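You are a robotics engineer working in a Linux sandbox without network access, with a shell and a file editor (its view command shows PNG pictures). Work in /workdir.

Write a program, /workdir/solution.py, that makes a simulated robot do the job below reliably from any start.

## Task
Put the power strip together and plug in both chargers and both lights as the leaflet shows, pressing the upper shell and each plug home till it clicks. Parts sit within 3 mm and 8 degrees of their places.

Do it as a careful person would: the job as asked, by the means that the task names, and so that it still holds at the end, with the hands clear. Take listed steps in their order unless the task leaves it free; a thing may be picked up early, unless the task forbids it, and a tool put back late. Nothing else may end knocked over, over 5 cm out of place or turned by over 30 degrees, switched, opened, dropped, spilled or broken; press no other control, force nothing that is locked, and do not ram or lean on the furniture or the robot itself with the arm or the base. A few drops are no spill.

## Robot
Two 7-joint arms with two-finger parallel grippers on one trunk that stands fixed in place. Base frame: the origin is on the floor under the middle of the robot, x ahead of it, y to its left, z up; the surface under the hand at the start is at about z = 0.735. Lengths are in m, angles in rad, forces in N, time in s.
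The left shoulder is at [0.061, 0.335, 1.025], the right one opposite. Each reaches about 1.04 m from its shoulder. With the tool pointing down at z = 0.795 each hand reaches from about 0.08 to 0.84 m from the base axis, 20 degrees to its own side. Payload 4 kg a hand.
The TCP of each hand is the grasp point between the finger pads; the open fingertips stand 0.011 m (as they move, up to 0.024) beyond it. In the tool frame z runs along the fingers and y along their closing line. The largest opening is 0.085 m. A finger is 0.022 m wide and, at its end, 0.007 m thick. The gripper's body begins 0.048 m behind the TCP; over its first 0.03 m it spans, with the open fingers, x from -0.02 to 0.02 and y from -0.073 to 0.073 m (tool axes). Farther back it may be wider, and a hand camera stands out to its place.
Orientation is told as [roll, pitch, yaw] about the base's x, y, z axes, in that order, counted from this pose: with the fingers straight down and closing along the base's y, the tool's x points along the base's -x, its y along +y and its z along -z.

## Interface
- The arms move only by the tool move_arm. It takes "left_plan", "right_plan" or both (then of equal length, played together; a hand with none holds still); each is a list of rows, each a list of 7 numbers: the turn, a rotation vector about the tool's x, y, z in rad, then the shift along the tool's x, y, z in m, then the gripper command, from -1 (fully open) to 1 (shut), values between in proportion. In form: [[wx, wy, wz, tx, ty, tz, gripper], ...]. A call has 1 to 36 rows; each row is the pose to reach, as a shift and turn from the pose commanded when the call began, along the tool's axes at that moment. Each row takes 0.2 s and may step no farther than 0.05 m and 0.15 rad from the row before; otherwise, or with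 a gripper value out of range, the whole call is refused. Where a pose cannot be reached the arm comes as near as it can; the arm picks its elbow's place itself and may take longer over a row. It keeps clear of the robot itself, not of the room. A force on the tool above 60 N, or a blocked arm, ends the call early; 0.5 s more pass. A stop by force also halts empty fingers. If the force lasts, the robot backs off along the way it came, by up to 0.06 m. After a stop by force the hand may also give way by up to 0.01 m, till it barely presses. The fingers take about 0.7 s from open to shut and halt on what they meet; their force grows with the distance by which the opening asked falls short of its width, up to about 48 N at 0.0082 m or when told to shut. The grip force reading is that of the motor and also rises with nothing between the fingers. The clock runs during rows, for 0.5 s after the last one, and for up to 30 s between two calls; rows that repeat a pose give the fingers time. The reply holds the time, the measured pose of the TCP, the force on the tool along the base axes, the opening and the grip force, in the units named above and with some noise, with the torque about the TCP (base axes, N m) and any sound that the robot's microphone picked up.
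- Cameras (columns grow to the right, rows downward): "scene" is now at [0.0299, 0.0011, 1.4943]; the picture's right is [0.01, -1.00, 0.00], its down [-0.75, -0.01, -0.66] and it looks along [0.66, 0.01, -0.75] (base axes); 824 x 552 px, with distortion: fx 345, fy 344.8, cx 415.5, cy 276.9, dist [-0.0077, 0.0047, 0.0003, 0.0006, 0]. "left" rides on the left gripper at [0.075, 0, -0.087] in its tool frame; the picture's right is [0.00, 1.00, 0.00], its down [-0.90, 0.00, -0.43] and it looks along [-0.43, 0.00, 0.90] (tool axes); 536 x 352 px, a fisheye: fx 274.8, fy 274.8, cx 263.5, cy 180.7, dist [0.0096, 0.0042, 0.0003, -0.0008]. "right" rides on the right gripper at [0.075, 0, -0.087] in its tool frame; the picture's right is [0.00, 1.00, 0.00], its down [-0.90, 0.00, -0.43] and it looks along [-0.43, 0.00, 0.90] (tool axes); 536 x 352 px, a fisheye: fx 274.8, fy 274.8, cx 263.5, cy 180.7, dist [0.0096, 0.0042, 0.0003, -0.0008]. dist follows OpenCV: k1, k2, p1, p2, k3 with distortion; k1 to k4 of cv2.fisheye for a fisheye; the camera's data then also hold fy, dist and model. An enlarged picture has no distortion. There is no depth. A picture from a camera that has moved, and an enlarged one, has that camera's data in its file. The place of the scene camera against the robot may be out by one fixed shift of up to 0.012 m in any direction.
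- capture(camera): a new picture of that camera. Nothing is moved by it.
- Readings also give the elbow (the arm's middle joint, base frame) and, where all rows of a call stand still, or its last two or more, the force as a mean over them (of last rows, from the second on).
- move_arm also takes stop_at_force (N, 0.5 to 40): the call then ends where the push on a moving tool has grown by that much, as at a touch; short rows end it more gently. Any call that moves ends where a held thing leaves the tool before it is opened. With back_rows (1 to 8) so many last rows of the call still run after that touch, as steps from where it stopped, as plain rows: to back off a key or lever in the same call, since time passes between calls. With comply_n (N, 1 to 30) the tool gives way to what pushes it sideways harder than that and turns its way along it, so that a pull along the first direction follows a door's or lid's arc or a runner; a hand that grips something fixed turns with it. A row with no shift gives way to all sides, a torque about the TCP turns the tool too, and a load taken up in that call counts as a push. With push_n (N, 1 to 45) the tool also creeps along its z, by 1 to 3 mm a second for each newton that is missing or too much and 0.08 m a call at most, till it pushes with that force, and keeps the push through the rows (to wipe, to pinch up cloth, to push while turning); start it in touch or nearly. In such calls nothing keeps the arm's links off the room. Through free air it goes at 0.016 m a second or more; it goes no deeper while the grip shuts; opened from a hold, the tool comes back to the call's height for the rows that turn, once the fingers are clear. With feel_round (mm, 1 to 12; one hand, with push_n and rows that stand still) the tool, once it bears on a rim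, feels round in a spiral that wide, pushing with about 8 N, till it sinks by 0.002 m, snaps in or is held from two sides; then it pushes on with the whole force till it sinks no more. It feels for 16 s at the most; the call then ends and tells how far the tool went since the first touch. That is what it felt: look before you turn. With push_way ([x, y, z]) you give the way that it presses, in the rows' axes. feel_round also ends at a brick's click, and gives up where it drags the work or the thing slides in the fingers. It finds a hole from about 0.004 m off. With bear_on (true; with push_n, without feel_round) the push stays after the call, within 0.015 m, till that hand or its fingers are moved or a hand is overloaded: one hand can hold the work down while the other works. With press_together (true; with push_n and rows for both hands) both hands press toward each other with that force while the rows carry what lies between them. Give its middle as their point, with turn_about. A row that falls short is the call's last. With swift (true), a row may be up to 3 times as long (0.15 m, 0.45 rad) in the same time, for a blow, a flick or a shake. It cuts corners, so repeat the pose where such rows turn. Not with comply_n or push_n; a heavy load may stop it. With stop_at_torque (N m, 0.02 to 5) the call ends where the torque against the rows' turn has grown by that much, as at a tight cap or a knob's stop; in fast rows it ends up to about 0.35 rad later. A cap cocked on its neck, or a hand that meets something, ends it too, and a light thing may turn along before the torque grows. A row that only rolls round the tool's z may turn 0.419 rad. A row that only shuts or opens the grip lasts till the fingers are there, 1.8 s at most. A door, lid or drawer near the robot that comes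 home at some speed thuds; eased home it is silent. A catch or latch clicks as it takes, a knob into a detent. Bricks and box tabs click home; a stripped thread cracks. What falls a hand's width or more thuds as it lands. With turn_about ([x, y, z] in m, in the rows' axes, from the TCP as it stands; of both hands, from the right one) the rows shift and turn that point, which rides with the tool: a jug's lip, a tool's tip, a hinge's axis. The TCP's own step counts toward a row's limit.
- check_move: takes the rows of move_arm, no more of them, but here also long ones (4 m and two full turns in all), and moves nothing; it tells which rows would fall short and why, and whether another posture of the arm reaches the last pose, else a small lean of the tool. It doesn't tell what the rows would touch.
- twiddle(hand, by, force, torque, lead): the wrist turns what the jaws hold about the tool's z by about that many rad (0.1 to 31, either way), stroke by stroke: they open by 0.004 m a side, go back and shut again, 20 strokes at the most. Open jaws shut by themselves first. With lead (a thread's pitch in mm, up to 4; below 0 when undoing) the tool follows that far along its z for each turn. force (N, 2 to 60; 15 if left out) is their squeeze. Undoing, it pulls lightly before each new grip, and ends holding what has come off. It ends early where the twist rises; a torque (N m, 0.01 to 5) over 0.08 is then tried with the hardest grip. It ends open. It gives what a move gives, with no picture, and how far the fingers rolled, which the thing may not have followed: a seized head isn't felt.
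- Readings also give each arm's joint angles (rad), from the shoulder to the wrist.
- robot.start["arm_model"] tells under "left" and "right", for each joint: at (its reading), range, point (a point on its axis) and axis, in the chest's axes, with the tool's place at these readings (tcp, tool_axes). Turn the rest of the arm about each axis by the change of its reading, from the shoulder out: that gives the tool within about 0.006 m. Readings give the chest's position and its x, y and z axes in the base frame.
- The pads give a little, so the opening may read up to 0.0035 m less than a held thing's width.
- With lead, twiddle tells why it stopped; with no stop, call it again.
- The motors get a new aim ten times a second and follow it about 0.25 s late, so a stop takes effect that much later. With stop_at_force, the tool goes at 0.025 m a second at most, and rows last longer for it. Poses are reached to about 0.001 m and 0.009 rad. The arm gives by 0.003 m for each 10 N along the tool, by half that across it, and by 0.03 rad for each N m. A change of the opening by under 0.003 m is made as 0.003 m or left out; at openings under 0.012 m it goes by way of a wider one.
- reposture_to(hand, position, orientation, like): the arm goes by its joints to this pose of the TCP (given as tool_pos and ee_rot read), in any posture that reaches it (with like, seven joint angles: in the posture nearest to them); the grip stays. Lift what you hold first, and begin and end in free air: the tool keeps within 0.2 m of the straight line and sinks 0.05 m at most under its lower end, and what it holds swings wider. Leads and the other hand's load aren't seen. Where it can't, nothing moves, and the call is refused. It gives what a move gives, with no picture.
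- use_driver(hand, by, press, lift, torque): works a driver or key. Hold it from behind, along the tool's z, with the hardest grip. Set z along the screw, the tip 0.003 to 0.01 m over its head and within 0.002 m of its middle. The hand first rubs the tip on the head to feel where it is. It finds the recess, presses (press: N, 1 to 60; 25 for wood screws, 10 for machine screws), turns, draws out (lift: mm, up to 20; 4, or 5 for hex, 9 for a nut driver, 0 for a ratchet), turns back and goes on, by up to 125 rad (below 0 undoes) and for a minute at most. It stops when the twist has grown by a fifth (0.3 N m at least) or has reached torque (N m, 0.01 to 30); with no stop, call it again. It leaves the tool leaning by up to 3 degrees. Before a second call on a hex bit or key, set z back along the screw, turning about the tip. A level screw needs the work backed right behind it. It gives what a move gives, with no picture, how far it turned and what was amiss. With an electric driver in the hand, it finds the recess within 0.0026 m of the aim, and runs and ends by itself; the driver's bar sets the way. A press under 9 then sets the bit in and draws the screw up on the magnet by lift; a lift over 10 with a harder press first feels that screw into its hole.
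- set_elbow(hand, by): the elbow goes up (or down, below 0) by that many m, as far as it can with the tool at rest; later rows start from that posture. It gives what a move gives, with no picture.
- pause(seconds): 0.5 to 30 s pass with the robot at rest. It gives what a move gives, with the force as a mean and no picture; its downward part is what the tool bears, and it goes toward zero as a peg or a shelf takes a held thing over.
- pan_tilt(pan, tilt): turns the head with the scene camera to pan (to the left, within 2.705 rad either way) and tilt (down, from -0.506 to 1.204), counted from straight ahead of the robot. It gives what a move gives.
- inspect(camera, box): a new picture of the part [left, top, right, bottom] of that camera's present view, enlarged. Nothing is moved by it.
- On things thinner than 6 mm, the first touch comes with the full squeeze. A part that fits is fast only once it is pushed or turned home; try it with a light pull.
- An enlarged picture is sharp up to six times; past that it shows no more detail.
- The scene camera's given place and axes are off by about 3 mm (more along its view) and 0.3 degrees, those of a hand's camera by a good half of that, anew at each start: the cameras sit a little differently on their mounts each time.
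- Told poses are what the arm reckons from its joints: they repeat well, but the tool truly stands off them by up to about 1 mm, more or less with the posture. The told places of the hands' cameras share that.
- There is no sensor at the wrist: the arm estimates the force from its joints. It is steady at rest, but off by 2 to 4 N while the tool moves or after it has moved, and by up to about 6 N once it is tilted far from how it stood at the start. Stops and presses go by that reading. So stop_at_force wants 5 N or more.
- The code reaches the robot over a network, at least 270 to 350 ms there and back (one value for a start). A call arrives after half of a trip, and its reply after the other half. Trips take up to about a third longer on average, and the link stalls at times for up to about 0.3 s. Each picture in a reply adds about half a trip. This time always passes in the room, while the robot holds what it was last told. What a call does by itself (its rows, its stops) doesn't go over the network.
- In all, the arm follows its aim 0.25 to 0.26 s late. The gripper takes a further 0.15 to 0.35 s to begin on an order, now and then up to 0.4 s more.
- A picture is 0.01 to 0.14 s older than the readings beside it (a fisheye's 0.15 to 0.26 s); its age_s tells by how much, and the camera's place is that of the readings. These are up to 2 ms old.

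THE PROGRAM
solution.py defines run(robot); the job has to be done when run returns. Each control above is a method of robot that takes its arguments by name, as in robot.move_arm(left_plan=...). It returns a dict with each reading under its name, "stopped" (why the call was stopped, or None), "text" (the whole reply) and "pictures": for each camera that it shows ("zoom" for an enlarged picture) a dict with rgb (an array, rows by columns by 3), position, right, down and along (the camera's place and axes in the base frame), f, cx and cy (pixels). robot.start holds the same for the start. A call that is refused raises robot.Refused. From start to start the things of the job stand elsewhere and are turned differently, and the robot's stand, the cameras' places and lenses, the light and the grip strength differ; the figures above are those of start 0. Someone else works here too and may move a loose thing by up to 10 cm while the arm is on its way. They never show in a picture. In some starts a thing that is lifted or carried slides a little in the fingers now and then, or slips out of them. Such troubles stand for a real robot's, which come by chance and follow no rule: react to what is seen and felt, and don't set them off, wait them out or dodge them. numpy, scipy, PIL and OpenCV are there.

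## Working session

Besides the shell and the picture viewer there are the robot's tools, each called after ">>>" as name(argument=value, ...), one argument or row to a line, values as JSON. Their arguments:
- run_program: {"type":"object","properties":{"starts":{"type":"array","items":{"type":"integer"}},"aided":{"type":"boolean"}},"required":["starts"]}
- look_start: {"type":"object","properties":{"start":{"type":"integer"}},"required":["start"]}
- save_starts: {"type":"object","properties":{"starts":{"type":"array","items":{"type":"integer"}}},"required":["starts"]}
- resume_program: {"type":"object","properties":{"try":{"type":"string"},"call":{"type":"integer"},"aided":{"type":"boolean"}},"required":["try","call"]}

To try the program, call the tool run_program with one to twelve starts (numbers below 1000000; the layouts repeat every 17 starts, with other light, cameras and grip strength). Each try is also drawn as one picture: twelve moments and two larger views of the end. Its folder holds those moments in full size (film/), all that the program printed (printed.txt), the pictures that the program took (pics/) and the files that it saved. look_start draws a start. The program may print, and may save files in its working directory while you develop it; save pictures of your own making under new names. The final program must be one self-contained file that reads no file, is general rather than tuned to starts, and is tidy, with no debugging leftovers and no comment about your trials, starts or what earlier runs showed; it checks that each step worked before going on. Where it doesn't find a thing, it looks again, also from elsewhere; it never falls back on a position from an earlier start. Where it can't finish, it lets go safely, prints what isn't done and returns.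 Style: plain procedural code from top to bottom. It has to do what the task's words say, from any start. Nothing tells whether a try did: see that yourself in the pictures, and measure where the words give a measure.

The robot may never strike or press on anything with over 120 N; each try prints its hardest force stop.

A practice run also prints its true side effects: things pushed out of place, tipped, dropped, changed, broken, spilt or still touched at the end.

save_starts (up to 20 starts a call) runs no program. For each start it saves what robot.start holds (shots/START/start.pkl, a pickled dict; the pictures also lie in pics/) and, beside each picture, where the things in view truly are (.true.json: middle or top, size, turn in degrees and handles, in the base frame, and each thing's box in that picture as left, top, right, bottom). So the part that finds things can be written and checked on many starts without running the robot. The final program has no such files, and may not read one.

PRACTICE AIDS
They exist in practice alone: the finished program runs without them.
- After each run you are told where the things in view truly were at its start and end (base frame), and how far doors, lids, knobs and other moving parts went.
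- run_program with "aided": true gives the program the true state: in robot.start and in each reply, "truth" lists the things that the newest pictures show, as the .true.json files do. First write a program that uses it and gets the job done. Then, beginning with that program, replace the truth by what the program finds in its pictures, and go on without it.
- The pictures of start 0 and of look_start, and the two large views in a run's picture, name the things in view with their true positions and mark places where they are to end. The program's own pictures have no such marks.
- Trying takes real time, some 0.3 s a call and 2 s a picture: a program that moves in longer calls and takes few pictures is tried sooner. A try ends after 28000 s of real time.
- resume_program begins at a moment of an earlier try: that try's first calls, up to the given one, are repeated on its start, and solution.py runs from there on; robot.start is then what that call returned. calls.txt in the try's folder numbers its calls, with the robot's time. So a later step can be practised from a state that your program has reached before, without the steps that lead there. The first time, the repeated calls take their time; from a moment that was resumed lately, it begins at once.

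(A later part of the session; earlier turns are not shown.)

```bash
cd /workdir && sed -n 1,620p solution.py
```

```text
import contextlib
import functools
import itertools
import re

import cv2
import numpy as np
from scipy.spatial import KDTree
from scipy.spatial.transform import Rotation

# ---------------------------------------------------------------------------
# Rigid frames. All lengths in this file are millimetres, all angles radians.
# ---------------------------------------------------------------------------

EX, EY, EZ = np.eye(3)
QUARTER = np.pi / 2


def frame(shift=(0, 0, 0), turn=(0, 0, 0)):
    pose = np.eye(4)
    pose[:3, :3] = cv2.Rodrigues(np.array(turn, float))[0]
    pose[:3, 3] = shift
    return pose


def axes_frame(origin, x, y, z):
    pose = np.eye(4)
    pose[:3] = np.array([x, y, z, origin], float).T
    return pose


def inv(pose):
    return axes_frame(-pose[:3, :3].T @ pose[:3, 3], *pose[:3, :3])


def apply(pose, points):
    return np.asarray(points, float) @ pose[:3, :3].T + pose[:3, 3]


def turn_of(pose):
    return Rotation.from_matrix(pose[:3, :3]).as_rotvec()


def moved(pose, shift=(0, 0, 0), turn=(0, 0, 0), about=None):
    """The pose turned about a point (its own origin by default) and shifted, in outer axes."""
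    about = pose[:3, 3] if about is None else np.asarray(about, float)
    return frame(about + shift, turn) @ frame(-about) @ pose


def raised(pose, height):
    return moved(pose, (0, 0, height))


def unit(vector):
    return vector / (np.linalg.norm(vector, axis=-1, keepdims=True) + 1e-12)


def wrap(angle):
    return (angle + np.pi) % (2 * np.pi) - np.pi


# ---------------------------------------------------------------------------
# Shapes: solids (boxes and cylinders, sharp or rounded) and lines drawn on them.
# ---------------------------------------------------------------------------

SIGNS = np.array(list(itertools.product((-1, 1), repeat=3)), float)
CREASE, BORDER, HOLE = range(3)


def block(x, y, z, colour=None, radius=0.0, round_section=False):
    """A solid; x and y are a width about zero or a span, z is a span. Without a colour it isn't looked for."""
    spans = np.array([(-s / 2, s / 2) if np.isscalar(s) else sorted(s) for s in (x, y, z)], float)
    middle, half = spans.mean(1), (spans[:, 1] - spans[:, 0]) / 2
    if round_section:
        around, up = np.meshgrid(np.linspace(0, 2 * np.pi, 40, endpoint=False), np.linspace(0, QUARTER, 7))
        out = half[0] - radius + radius * np.cos(up)
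        cap = np.stack([out * np.cos(around), out * np.sin(around), half[2] - radius + radius * np.sin(up)], -1)
        skin = np.vstack([cap.reshape(-1, 3), cap.reshape(-1, 3) * (1, 1, -1)])
    elif radius:
        around, up = np.meshgrid(np.linspace(0, QUARTER, 6), np.linspace(0, QUARTER, 6))
        ball = np.stack([np.cos(up) * np.cos(around), np.cos(up) * np.sin(around), np.sin(up)], -1).reshape(-1, 3)
        skin = (SIGNS[:, None] * (half - radius + radius * ball)).reshape(-1, 3)
    else:
        skin = SIGNS * half
    return dict(middle=middle, half=half, radius=radius, round=round_section, colour=colour, skin=skin + middle)


def rectangle(x, y, z, length, width):
    return np.array([(x + i * length / 2, y + j * width / 2, z) for i, j in ((-1, -1), (1, -1), (1, 1), (-1, 1))])


def circle(x, y, z, radius):
    return np.array([(x + radius * np.cos(a), y + radius * np.sin(a), z) for a in np.arange(20) * np.pi / 10])


def shape(solids, holes=(), even=True, inside=()):
    """Holes are closed lines on top, each with the colour around it; those inside show through an open underside.

    An even shape looks the same end for end.
    """
    skin = np.vstack([solid["skin"] for solid in solids])
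    return dict(solids=solids, holes=holes, even=even, inside=inside, skin=skin, middle=(skin.min(0) + skin.max(0)) / 2)


def distance_to(body, pose, points):
    """Signed distance of points from a shape that stands at a pose."""
    local = apply(inv(pose), points)
    least = np.full(local.shape[:-1], np.inf)
    for solid in body["solids"]:
        over = np.abs(local - solid["middle"])
        half = solid["half"]
        if solid["round"]:
            over, half = np.stack([np.hypot(over[..., 0], over[..., 1]), over[..., 2]], -1), half[1:]
        over = over - half + solid["radius"]
        gap = np.linalg.norm(np.maximum(over, 0), axis=-1) + np.minimum(over.max(-1), 0) - solid["radius"]
        least = np.minimum(least, gap)
    return least


def hidden_by(body, pose, eye, points, owner=None, grow=-0.25):
    """Which points the shape hides from the eye; a point is never hidden by the solid that owns it."""
    back = inv(pose)
    eye = apply(back, eye)
    ray = apply(back, points) - eye
    ray[np.abs(ray) < 1e-9] = 1e-9
    hidden = np.zeros(len(points), bool)
    for index, solid in enumerate(body["solids"]):
        half = solid["half"] + grow - 0.1 * solid["radius"]
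        a, b = (solid["middle"] - half - eye) / ray, (solid["middle"] + half - eye) / ray
        enter, leave = np.minimum(a, b).max(1), np.maximum(a, b).min(1)
        hit = (enter < leave) & (enter < 1) & (leave > 0)
        hidden |= hit if owner is None else hit & (owner != index)
    return hidden


# ---------------------------------------------------------------------------
# The kit. In a part's own frame x runs along the strip, y across it and z up from its foot.
# The strip's frame lies on the board under the lower shell's middle, with x away from "MAINS IN".
# ---------------------------------------------------------------------------

TABLE_HEIGHT = 735.0
BOARD_THICKNESS = 9.0
SHELL_FLOOR = 4.0
STRIP_TOP = 33.6
SOCKETS = (-36.0, 12.0, 60.0)
WINDOWS = [(-104, 11.2, 15.2), (-77, 16.8, 31.1), *[(x, 35.2, 35.2) for x in SOCKETS], (108, 23.0, 31.2)]
CLIPS = [(x + step, 0, 11) for x in (-48, 0, 48) for step in (-2, 0, 2)]
PINS = [block(3.6, (y - 1.8, y + 1.8), (-15, 2), "steel", 1.79, True) for y in (-9.5, 9.5)]

JIG = shape(
    [block((i * 70.2, i * 109.8), (j * 27.7, j * 38.7), (3.89, 3.9), "wood") for i in (-1, 1) for j in (-1, 1)]
    + [block((i * 135.6, i * 146.6), 39.6, (3.89, 3.9), "wood") for i in (-1, 1)]
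    + [block((x - 16, x + 16), (118, 162), (0, 16.8), "wood") for x in (200, 260, 320)]
    + [block((123, 147), (124, 156), (0, 13.8), "wood")]
    + [block((x - 7.5, x + 7.5), (y + j * 2, y + j * 7), (0, 5))
       for x in (-70, 40) for y in (105, 165) for j in (-1, 1)]
    + [block(265, 49, (0, 12)), block(270, 54, (0, 3))])
TABLE_TOP = shape([block(1100, (-120, 260), (-100, 100))])
BOARD = shape([block(740, (-90, 210), (-BOARD_THICKNESS, 0))])
LEAFLET = shape([block(421, (0, 299), (-3, 0), "grey"), block(421, (10, 299), (-20, -3))])
LEAFLET_PLACE = frame((0, 241, -8), (np.pi / 3, 0, 0))


def charger(colour):
    return shape([block(24, 36, (0, 40), colour, 4.0), *PINS], [(rectangle(0, 0, 40, 5, 11.5), colour)])


def grip_face(axis, width, first, second, least_area=45, yaw=0.0, worth=0.0):
    """Two faces that the jaws can take: the axis between them and their spans along the other axes."""
    spans = [(-s / 2, s / 2) if np.isscalar(s) else s for s in (first, second)]
    spans.insert(axis % 3, (-width / 2, width / 2) if np.isscalar(width) else width)
    low, high = np.array(spans, float).T
    return dict(axis=axis, low=low, high=high, least_area=least_area, axes=frame(turn=(0, 0, yaw)), worth=worth)


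def module_faces(length):
    return [grip_face(1, 40, length, (2, 25.5)), grip_face(0, length, 40, (2, 25.5))]


def pin_face(height):
    """A plug's top and the tips of its pins; the pad has to cover both pins."""
    return grip_face(2, (-15, height), 7, 20, least_area=133, worth=-1.0)


CHARGER_FACES = [grip_face(1, 36, 17, (3.5, 36.5)), grip_face(0, 24, 29, (3.5, 36.5)), grip_face(2, (0, 40), 17, 29),
                 pin_face(40)]

# For each kind of part: its shape, the colour that gives it away, the faces to grip, the depth of its seat and
# whether it is reversible (may go in turned by half a turn). Where they apply: the height over its place below
# which it is pressed hard till it clicks, the drop from which it is let into its slot and its play there, how far
# it slides in the fingers, how far aside it is held while the seat is looked at, and the opening with which
# fingertips press on it.
KINDS = {
    "contact bar": dict(
        body=shape([block(147, 2.9, (0, 13.5), "brass")]), colour="brass", depth=10, drop=4.5, reversible=False,
        play=(6.5, 3.2, 0.3), slides=(6, 0.5, 0.5, 1, 0.5, 1), faces=[grip_face(1, 3, 147, (0, 13.5))]
        + [grip_face(2, (0, 13.5), span, 3, least_area=25) for span in ((-73, -48), (48, 73))]),
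    "overload breaker": dict(
        body=shape([block(14, 40, (1.3, 25.5), "yellow"), block(10, 14, (25.5, 28), "grey"),
                    block(5, 5, (28, 32.8), "yellow", 0.6, True)]),
        colour="yellow", depth=10, reversible=False, faces=module_faces(14)),
    "rocker module": dict(
        body=shape([block(22, 40, (1.3, 25.5), "grey"), block(16, 30, (25.5, 29.5)),
                    block(12, 24, (30, 30.01), "red"), block(10, 16, (30, 33.5))]),
        colour="red", depth=10, reversible=False, faces=module_faces(22)),
    "charging module": dict(
        body=shape([block(30, 40, (1.3, 25.5), "teal"), block(21, 29, (25.5, 29.6), "teal")],
                   [(rectangle(0, 0, 29.4, 5, 12.8), "teal")]),
        colour="teal", depth=10, reversible=False, faces=module_faces(30)),
    "socket insert": dict(
        body=shape([block(40, 40, (15.7, 25.5), "grey"), block(40, (14.4, 20), (1.3, 15.7), "grey"),
                    block(40, (-20, -14.4), (1.3, 15.7), "grey"), block(33.4, 33.4, (25.5, 29.6), "grey")],
                   [(circle(0, y, 29.4, 2.7), "grey") for y in (-9.5, 9.5)]),
        colour="grey", depth=14, reversible=True,
        faces=[grip_face(1, 40, 40, (2, 25.5)), grip_face(0, 40, 40, (15.7, 25.5)), grip_face(2, (0, 29.6), 33, 33)]),
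    "upper shell": dict(
        body=shape([block(270, 54, (0, 29.5), "grey")],
                   [(rectangle(x, 0, 29.5, length, width), "grey") for x, length, width in WINDOWS], even=False,
                   inside=[(rectangle(x, 0, 26.5, length, width), "grey") for x, length, width in WINDOWS]
                   + [(rectangle(0, 0, 0, 265.6, 49.6), "grey")]),
        colour="grey", depth=34, clicks=3.8, aside=-50, press_opening=39, reversible=False,
        faces=[grip_face(1, 54, 270, (0, 29.5)), grip_face(2, (0, 29.5), 270, 54)]),
    "green charger": dict(
        body=charger("green"), colour="green", depth=15, clicks=12.5, reversible=True, faces=CHARGER_FACES),
    "pink charger": dict(
        body=charger("pink"), colour="pink", depth=15, clicks=12.5, reversible=True, faces=CHARGER_FACES),
    "night light": dict(
        body=shape([block(30, 36, (0, 18), "grey", 4.0), block(28, 28, (10, 44), "orange", 8.0, True), *PINS]),
        colour="orange", depth=15, clicks=12.5, reversible=True,
        faces=[grip_face(1, 36, 23, (3.5, 14.5)), grip_face(0, 30, 29, (3.5, 14.5)), pin_face(44)]
        + [grip_face(0, 28, 7, (19, 36), 90, np.radians(yaw), -1.5) for yaw in (-70, -18, 18, 70)]),
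    "stick lamp": dict(
        body=shape([block(12, 20, (0, 16), "purple", 2.0), block(10, 18, (13, 50), "grey", 3.0),
                    block(4.4, 12, (-11, 0))]),
        colour="purple", depth=11, clicks=9, reversible=False,
        faces=[grip_face(0, 10, 13, (24, 47.5)), grip_face(1, 18, 5, (24, 47.5)), grip_face(1, 20, 9, (1.5, 14.5))]),
}

# The leaflet's steps, in order: each part and where its foot sits in the strip's frame.
STEPS = [("contact bar", (11.5, 9.5, SHELL_FLOOR)), ("contact bar", (11.5, -9.5, SHELL_FLOOR)),
         ("overload breaker", (-104, 0, SHELL_FLOOR)), ("rocker module", (-77, 0, SHELL_FLOOR)),
         ("charging module", (108, 0, SHELL_FLOOR)), *[("socket insert", (x, 0, SHELL_FLOOR)) for x in SOCKETS],
         ("upper shell", (0, 0, SHELL_FLOOR)),
         *[(kind, (x, 0, STRIP_TOP)) for kind, x in zip(("green charger", "pink charger", "night light"), SOCKETS)],
         ("stick lamp", (108, 0, STRIP_TOP))]


# ---------------------------------------------------------------------------
# The hand, in the tool's frame.
# ---------------------------------------------------------------------------

def fingertip(opening):
    """How far the fingertips stand beyond the tool's point."""
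    return 57.15 * np.sqrt(1 - (opening / 114.3 - 0.087) ** 2) - 32.3


def finger_solids(opening, spread=0.0):
    """Pads and links, with the room that they sweep when each opens by so much more."""
    tip, inner = fingertip(opening), opening / 2
    return [block(width, (side * (inner + near), side * (inner + far + spread)), (tip - high, tip - low))
            for width, near, far, low, high in ((22, 0, 7.2, 0, 38), (20, 5, 15, 17, 32), (28, 0, 24, 30, 44),
                                                (40, -2, 33, 40, 66)) for side in (-1, 1)]


HAND_BODY = [block(40, 146, (-100, -52)), block(90, 90, (-310, -78), None, 15.0, True),
             block((58, 106), 32, (-124, -78)), block((40, 88), 96, (-168, -122)), block((-64, -35), 56, (-130, -80))]


def surface_points(solids, spacings):
    clouds = []
    for solid, spacing in zip(solids, spacings):
        steps = [np.linspace(-1, 1, int(np.ceil(2 * half / spacing)) + 1) for half in solid["half"]]
        grid = np.stack(np.meshgrid(*steps), -1).reshape(-1, 3)
        grid = grid[np.abs(grid).max(1) > 0.999]
        if solid["round"]:
            grid[:, :2] /= np.maximum(np.linalg.norm(grid[:, :2], axis=1), 1)[:, None]
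        clouds.append(solid["middle"] + grid * solid["half"])
    return np.vstack(clouds)


HAND_BODY_POINTS = surface_points(HAND_BODY, (20, 30, 16, 24, 16))


def hand_cover(opening):
    """What of the hand can hide things from its own camera."""
    tip, inner = fingertip(opening) - 4, opening / 2
    parts = ((21, inner + 1.2, inner + 7.5, tip - 36, tip), (20, inner + 5, inner + 15, tip - 30, tip - 14),
             (26, inner + 1.5, inner + 22, tip - 42, tip - 27), (34, inner / 2 + 7, inner + 33, -52, tip - 42))
    return shape([block(width, (side * near, side * far), (low, high))
                  for width, near, far, low, high in parts for side in (-1, 1)] + [block(34, 146, (-100, -54))])

# ---------------------------------------------------------------------------
# Colours and pictures.
# ---------------------------------------------------------------------------

# Each colour: a tolerance and a chain of points in the plane of log(red / green) and log(blue / green).
PALETTE = {
    "blue": (0.05, [(-0.32, 0.33), (-0.22, 0.28), (-0.15, 0.27)]),
    "grey": (0.05, [(-0.03, 0.18), (0.03, 0.08), (0.08, -0.02), (0.01, 0.0)]),
    "wood": (0.05, [(0.21, -0.17), (0.14, -0.22), (0.26, -0.29), (0.33, -0.38)]),
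    "teal": (0.10, [(-1.25, 0.1), (-0.85, 0.14), (-0.5, 0.08), (-0.33, 0.04)]),
    "green": (0.09, [(-0.2, -0.15), (-0.33, -0.2), (-0.6, -0.2), (-0.65, -0.45), (-0.3, -0.4)]),
    "pink": (0.06, [(0.19, 0.08), (0.27, 0.12), (0.5, 0.19), (0.58, 0.24), (0.55, 0.08)]),
< truncated lines 304-324 >
...a) / ((b - a) @ (b - a)), 0, 1)
            least = np.minimum(least, np.linalg.norm(grid - a - share[..., None] * (b - a), axis=-1))
        layers.append(1 / (1 + (least / (1.4 * tolerance)) ** 4))
    return np.array(layers, np.float32)


COLOUR_TABLE = colour_table()


def chroma(rgb):
    logs = np.log(rgb + 8)
    return logs[..., ::2] - logs[..., 1:2]


def likeness(rgb, colour):
    """From 0 to 1, how well pixels match a colour (a name, or numbers into COLOURS)."""
    cell = np.clip(np.rint(chroma(rgb) * 100) + 200, 0, 399).astype(int)
    return COLOUR_TABLE[COLOURS.index(colour) if isinstance(colour, str) else colour, cell[..., 0], cell[..., 1]]


def told_pose(picture):
    turn = Rotation.from_matrix(np.array([picture["right"], picture["down"], picture["along"]]).T).as_rotvec()
    return frame(1000 * np.array(picture["position"]), turn)


def make_view(picture, mount_error=np.eye(4), cast=(1, 1, 1)):
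    """An enlarged picture, ready for fitting."""
    told = told_pose(picture)
    image = cv2.GaussianBlur(np.asarray(picture["rgb"], np.float32) / np.float32(cast), (0, 0), 0.9)
    return dict(image=image, told=told, pose=told @ mount_error, f=picture["f"], hand=[],
                centre=np.array([picture["cx"], picture["cy"]]))


def project(view, points):
    """Pixels of points given in the camera's frame."""
    return points[..., :2] / np.maximum(points[..., 2:], 1.0) * view["f"] + view["centre"]


def in_picture(view, pixels, margin=4):
    return ((pixels >= margin) & (pixels < np.array(view["image"].shape[1::-1]) - 1 - margin)).all(-1)


# ---------------------------------------------------------------------------
# Fitting shapes to the edges in pictures.
# ---------------------------------------------------------------------------

def shape_lines(body, pose, view):
    """Rows of: start, end, a point on the material's side, colour, kind of edge and owning solid."""
    eye, rows = inv(pose)[:3, 3], []

    def add(starts, ends, inner, colour, kind, owner):
        rows.append(np.hstack([starts, ends, np.broadcast_to(inner, starts.shape),
                               np.tile((COLOURS.index(colour), kind, owner), (len(starts), 1))]))

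    for index, solid in enumerate(body["solids"]):
        if not solid["colour"]:
            continue
        pixels = project(view, apply(pose, solid["skin"])).astype(np.float32)
        rim = solid["skin"][cv2.convexHull(pixels, returnPoints=False)[:, 0]]
        add(rim, np.roll(rim, 1, 0), solid["middle"], solid["colour"],
            CREASE if solid["colour"] == "steel" else BORDER, index)
        if not solid["radius"] and not solid["round"]:
            facing = np.sign(eye - solid["middle"]) * (np.abs(eye - solid["middle"]) > 1.05 * solid["half"] + 4)
            for axis in np.eye(3):
                if np.count_nonzero(facing * (1 - axis)) == 2:
                    ends = solid["middle"] + solid["half"] * (facing * (1 - axis) + [[-1], [1]] * axis)
                    add(ends[:1], ends[1:], solid["middle"], solid["colour"], CREASE, index)
    for holes, owner in ((body["holes"], -1), (body["inside"] if eye[2] < -abs(eye[1]) else (), 0)):
        for points, colour in holes:
            add(points, np.roll(points, 1, 0), 1.2 * points - 0.2 * points.mean(0), colour, HOLE, owner)
    return np.vstack(rows)


def outline(body, pose, view, covers=(), spacing=5):
    """Points along the shape's visible edges, with their pixels, outward normals, colours and kinds.

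    The pose of the shape, and of the things that may cover it, is given in the camera's frame.
    """
    lines = shape_lines(body, pose, view)
    ends = project(view, apply(pose, lines[:, :6].reshape(-1, 2, 3)))
    lengths = np.clip(np.linalg.norm(ends[:, 1] - ends[:, 0], axis=1), 1e-6, 3000)
    run = np.cumsum(lengths)
    marks = np.arange(spacing / 2, run[-1], spacing)
    which = np.searchsorted(run, marks)
    lines, share = lines[which], (run[which] - marks) / lengths[which]
    points = lines[:, :3] + share[:, None] * (lines[:, 3:6] - lines[:, :3])
    seen = apply(pose, points)
    pixels = project(view, seen)
    normals = unit(ends[which, 1] - ends[which, 0])[:, ::-1] * (1, -1)
    normals *= np.sign(((pixels - project(view, apply(pose, lines[:, 6:9]))) * normals).sum(1))[:, None]
    colours, kinds, owners = lines[:, 9:].T.astype(int)
    keep = (seen[:, 2] > 20) & in_picture(view, pixels) & ~hidden_by(body, pose, np.zeros(3), seen, owners)
    for cover, cover_pose, grow in covers:
        keep &= ~hidden_by(cover, cover_pose, np.zeros(3), seen, grow=grow)
    for index, solid in enumerate(body["solids"]):
        if solid["colour"]:
            alike = (kinds == BORDER) & (owners != index) & (colours == COLOURS.index(solid["colour"]))
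            if alike.any():
                kinds[alike & hidden_by(dict(solids=[solid]), pose, np.zeros(3), 3 * seen)] = CREASE
    scale = view["f"] / np.median(seen[keep, 2]) if keep.any() else 1.0
    return dict(points=points[keep], pixels=pixels[keep], normals=normals[keep], colours=colours[keep],
                kinds=kinds[keep], scale=scale, view=view)


def rarity(normals):
    """Weights that let the few points on a long thing's ends count beside the many on its sides."""
    some = normals[::1 + len(normals) // 300]
    weights = np.maximum(((normals @ some.T) ** 4).mean(1, keepdims=True), 0.03) ** -0.7
    return weights / weights.mean()


def edges_near(marks, reach):
    """Offsets along the normals, and scores, of the likeliest edges within so many pixels of an outline."""
    steps = np.arange(-reach - 4, reach + 5, dtype=np.float32)
    normals, profile = marks["normals"], 0
    for aside in (-2, 0, 2):
        grid = (marks["pixels"] + aside * normals[:, ::-1] * (1, -1))[:, None] + steps[:, None] * normals[:, None]
        profile = profile + cv2.remap(marks["view"]["image"], grid.astype(np.float32), None, cv2.INTER_LINEAR,
                                      borderMode=cv2.BORDER_REPLICATE) / 3
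    level = 16 * np.sqrt(profile + 8)
    slope = np.linalg.norm(level[:, 4:-2] - level[:, 2:-4], axis=2)
    before, here, after = slope[:, :-2], slope[:, 1:-1], slope[:, 2:]
    offsets = steps[4:-4] + 0.5 * (before - after) / np.minimum(before - 2 * here + after, -1e-6)
    scores = np.where((here >= before) & (here > after) & (here > EDGE_STRENGTH), here / (here + 3 * EDGE_STRENGTH), 0)
    alike = likeness(profile, marks["colours"][:, None])
    inside, outside = np.maximum(alike[:, :-8], alike[:, 2:-6]), np.minimum(alike[:, 8:], alike[:, 6:-2])
    darker = level[:, 1:-7].sum(2) > level[:, 7:-1].sum(2)
    kinds = marks["kinds"][:, None]
    scores = scores * (0.1 + 0.9 * inside) * np.select(
        [kinds == BORDER, kinds == CREASE], [1 - 0.6 * outside, 0.15 + 0.6 * outside], 0.2 + 0.8 * darker)
    best = np.argsort(-scores, axis=1)[:, :4]
    scores = np.take_along_axis(scores, best, 1)
    return np.where(scores > 0, np.take_along_axis(offsets, best, 1), 1e3), scores


def fit_edges(body, views, place, spread, covers=None, reaches=(4, 1.5, 0.8), spacing=5):
    """Finds the numbers x for which the shape, at place(x, view) in the camera's frame, lies on the edges.

    spread tells how far each number may be from zero beforehand. Returns x, the mean edge score along
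    the visible outline, and the length of outline that the pictures bear out less the length they belie.
    """
    spread = np.array(spread, float)
    x = np.zeros(len(spread))
    for reach in reaches:
        slopes, offsets, scores, scales, chances = [], [], [], [], []
        for view in views:
            marks = outline(body, place(x, view), view, covers(view) if covers else (), spacing)
            if len(marks["points"]) < 5:
                continue
            shifted = [project(view, apply(place(x + 1e-3 * step, view), marks["points"])) for step in np.eye(len(x))]
            slopes.append((((np.array(shifted) - marks["pixels"]) * marks["normals"]).sum(2) / 1e-3).T)
            found = edges_near(marks, int(max(3, reach * marks["scale"])))
            shares = rarity(marks["normals"])
            offsets.append(found[0])
            scores.append(shares * found[1])
            scales.append(np.full(shares.shape, marks["scale"]))
            chances.append(shares * CHANCE_SCORE[marks["kinds"], None])
        if not slopes:
            return x, 0.0, 0.0
        slopes, offsets, scores, scales, chances = map(np.vstack, (slopes, offsets, scores, scales, chances))
        step = search_step(slopes / scales, offsets / scales, scores, spread, x, reach) if reach > 1.9 else 0 * x
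        for width in (0.25, 0.2, 0.15, 0.15):
            misses = offsets - (slopes @ step)[:, None]
            weights = scores * np.exp(-0.5 * (misses / np.maximum(width * min(reach, 3) * scales, 1.0)) ** 2)
            choice = weights.argmax(1)[:, None]
            offset, weight = np.take_along_axis(offsets, choice, 1), np.take_along_axis(weights, choice, 1)
            trust = weight / (1.5 + 0.2 * scales) ** 2
            normal = slopes.T @ (slopes * trust) + np.diag(spread ** -2)
            step = np.linalg.solve(normal, (slopes.T @ (trust * offset))[:, 0] - x / spread ** 2)
        x = x + step
    return x, weight.mean(), ((weight - chances) * spacing / scales).sum()


def search_step(slopes, offsets, scores, spread, x, reach):
    """A random search for the step that brings most of the outline near good edges."""
    dice = np.random.default_rng(0)
    some = dice.permutation(len(slopes))[:250]
    slopes, offsets, scores = slopes[some], offsets[some], scores[some]
    scatter = np.linalg.inv(slopes.T @ slopes / len(slopes) / (0.35 * reach) ** 2 + np.diag(spread ** -2))
    root, kept = np.linalg.cholesky(scatter), np.zeros((1, len(x)))
    for count, size, width in ((600, 1.0, 0.2), (300, 0.4, 0.15), (300, 0.2, 0.1)):
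        steps = kept[dice.integers(len(kept), size=count)] + size * dice.normal(size=(count, len(x))) @ root.T
        steps = np.vstack([kept, steps])
        misses = (offsets - (steps @ slopes.T)[..., None]) / (width * reach)
        worth = (scores / (1 + misses ** 2)).max(2).mean(1) - 0.002 * (((x + steps) / spread) ** 2).sum(1)
        kept = steps[np.argsort(-worth)[:10]]
    return kept[0]


# ---------------------------------------------------------------------------
# Moving the arms and taking pictures.
# ---------------------------------------------------------------------------

HANDS = ("left", "right")
SIDE = {"left": 1, "right": -1}
OTHER = {"left": "right", "right": "left"}
FINGERS_DOWN = frame(turn=(0, np.pi, 0))
FULL_OPENING = 85.0
WRIST_LENGTH = 309.5
ARM_REACH = 731.0


class Trouble(Exception):
    """A step that didn't work as meant."""


def note_readings(world, reply):
    for hand in HANDS:
        arm = world[hand]
        if hand + "_tool_pos" in reply:
            turn = Rotation.from_euler("xyz", reply[hand + "_ee_rot"]).as_rotvec()
            arm["pose"] = frame(1000 * np.array(reply[hand + "_tool_pos"]), turn) @ FINGERS_DOWN
            arm["force"] = np.array(reply[hand + "_wrist_force"])
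            arm["width"] = 1000 * reply[hand + "_grip_width"]
            arm["elbow"] = 1000 * np.array(reply[hand + "_elbow"])
    world["clicks"] += len(re.findall("heard:.*(click|snap)", reply["text"]))


def tool_pose(position, yaw, lean=(0, 0, 0)):
    """Fingers down, turned by yaw about the vertical, then leant by a level rotation vector."""
    return frame(position, lean) @ frame(turn=(0, 0, yaw)) @ FINGERS_DOWN


def wrist_turn(world, hand, pose):
    """How far the wrist is wound from its stop (0 to a full turn), and the distance from shoulder to wrist."""
    forearm = apply(pose, (0, 0, -WRIST_LENGTH)) - world[hand]["shoulder"]
    local = pose[:3, :3].T @ forearm
    return (SIDE[hand] * np.arctan2(-local[1], -local[0]) + 0.5) % (2 * np.pi) - 0.5, np.linalg.norm(forearm)


def pose_numbers(world, hand, pose):
    """Position, yaw and lean of a tool pose, with the yaw counted the way the wrist can wind."""
    axis = np.cross(-EZ, pose[:3, 2])
    lean = unit(axis) * np.arctan2(np.linalg.norm(axis), -pose[2, 2])
    upright = frame(turn=-lean) @ pose
    yaw = np.arctan2(-upright[1, 0], -upright[0, 0])
    wound = SIDE[hand] * wrist_turn(world, hand, pose)[0]
    return np.r_[pose[:3, 3], wound + wrap(yaw - wound), lean]


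def poses_between(world, hand, start, end, step):
    """Evenly spaced poses, at most a step apart; a radian of turn counts as 330 mm."""
    a, b = pose_numbers(world, hand, start), pose_numbers(world, hand, end)
    turn = np.abs(b - a)[3] + np.linalg.norm((b - a)[4:])
    count = max(1, int(np.ceil(max(np.linalg.norm((b - a)[:3]), 330 * turn) / step)))
    return [tool_pose(n[:3], n[3], n[4:]) for n in np.linspace(a, b, count + 1)[1:]]


def rows_for(start, poses, opening):
    steps = [inv(start) @ pose for pose in poses]
    grip = float(np.clip(1 - 2 * opening / FULL_OPENING, -1, 1))
    return [[*map(float, turn_of(step)), *map(float, step[:3, 3] / 1000), grip] for step in steps]


def lose_load(arm):
    thing, arm["load"] = arm["load"], None
    thing.update(pose=None, last=arm["pose"] @ inv(arm["grasp"]), fallen=True)
    return thing


def follow(world, hand, poses, opening=None, touching=False, **options):
    """Takes the tool through the poses, one row each. Returns why it stopped, if it did.

    Rows count from the commanded pose, which the robot doesn't tell; it is tracked here as the aim.
    In free air the measured pose corrects the aim; while touching it doesn't, since the arm gives.
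    """
    arm = world[hand]
    arm["opening"] = arm["opening"] if opening is None else opening
    for first in range(0, len(poses), 36):
        part = poses[first:first + 36]
        reply = world["robot"].move_arm(**{hand + "_plan": rows_for(arm["aim"], part, arm["opening"])}, **options)
        note_readings(world, reply)
        gap, twist = off_by(arm["pose"], part[-1])
        if reply["stopped"] and not touching:
            arm["aim"] = arm["pose"]
        elif reply["stopped"]:
            way = unit(part[-1][:3, 3] - arm["aim"][:3, 3])
            arm["aim"] = moved(part[-1], way * (way @ (arm["pose"] - part[-1])[:3, 3]))
        elif touching:
            arm["aim"] = part[-1]
        else:
            share = 1.0 if gap > 2.5 or twist > 0.025 else 0.25
            miss = inv(part[-1]) @ arm["pose"]
            arm["aim"] = part[-1] @ frame(share * miss[:3, 3], share * turn_of(miss))
        if reply["stopped"] and "left the tool" in reply["stopped"] and arm["load"]:
            raise Trouble(f"the {lose_load(arm)['kind']} slipped out of the fingers")
        if reply["stopped"]:
            return reply["stopped"]
    return None


def move(world, hand, goal, step=46.0, opening=None, settle=0, **options):
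    poses = poses_between(world, hand, world[hand]["aim"], goal, step)
    return follow(world, hand, poses + [goal] * settle, opening, **options)


def off_by(pose, goal):
```

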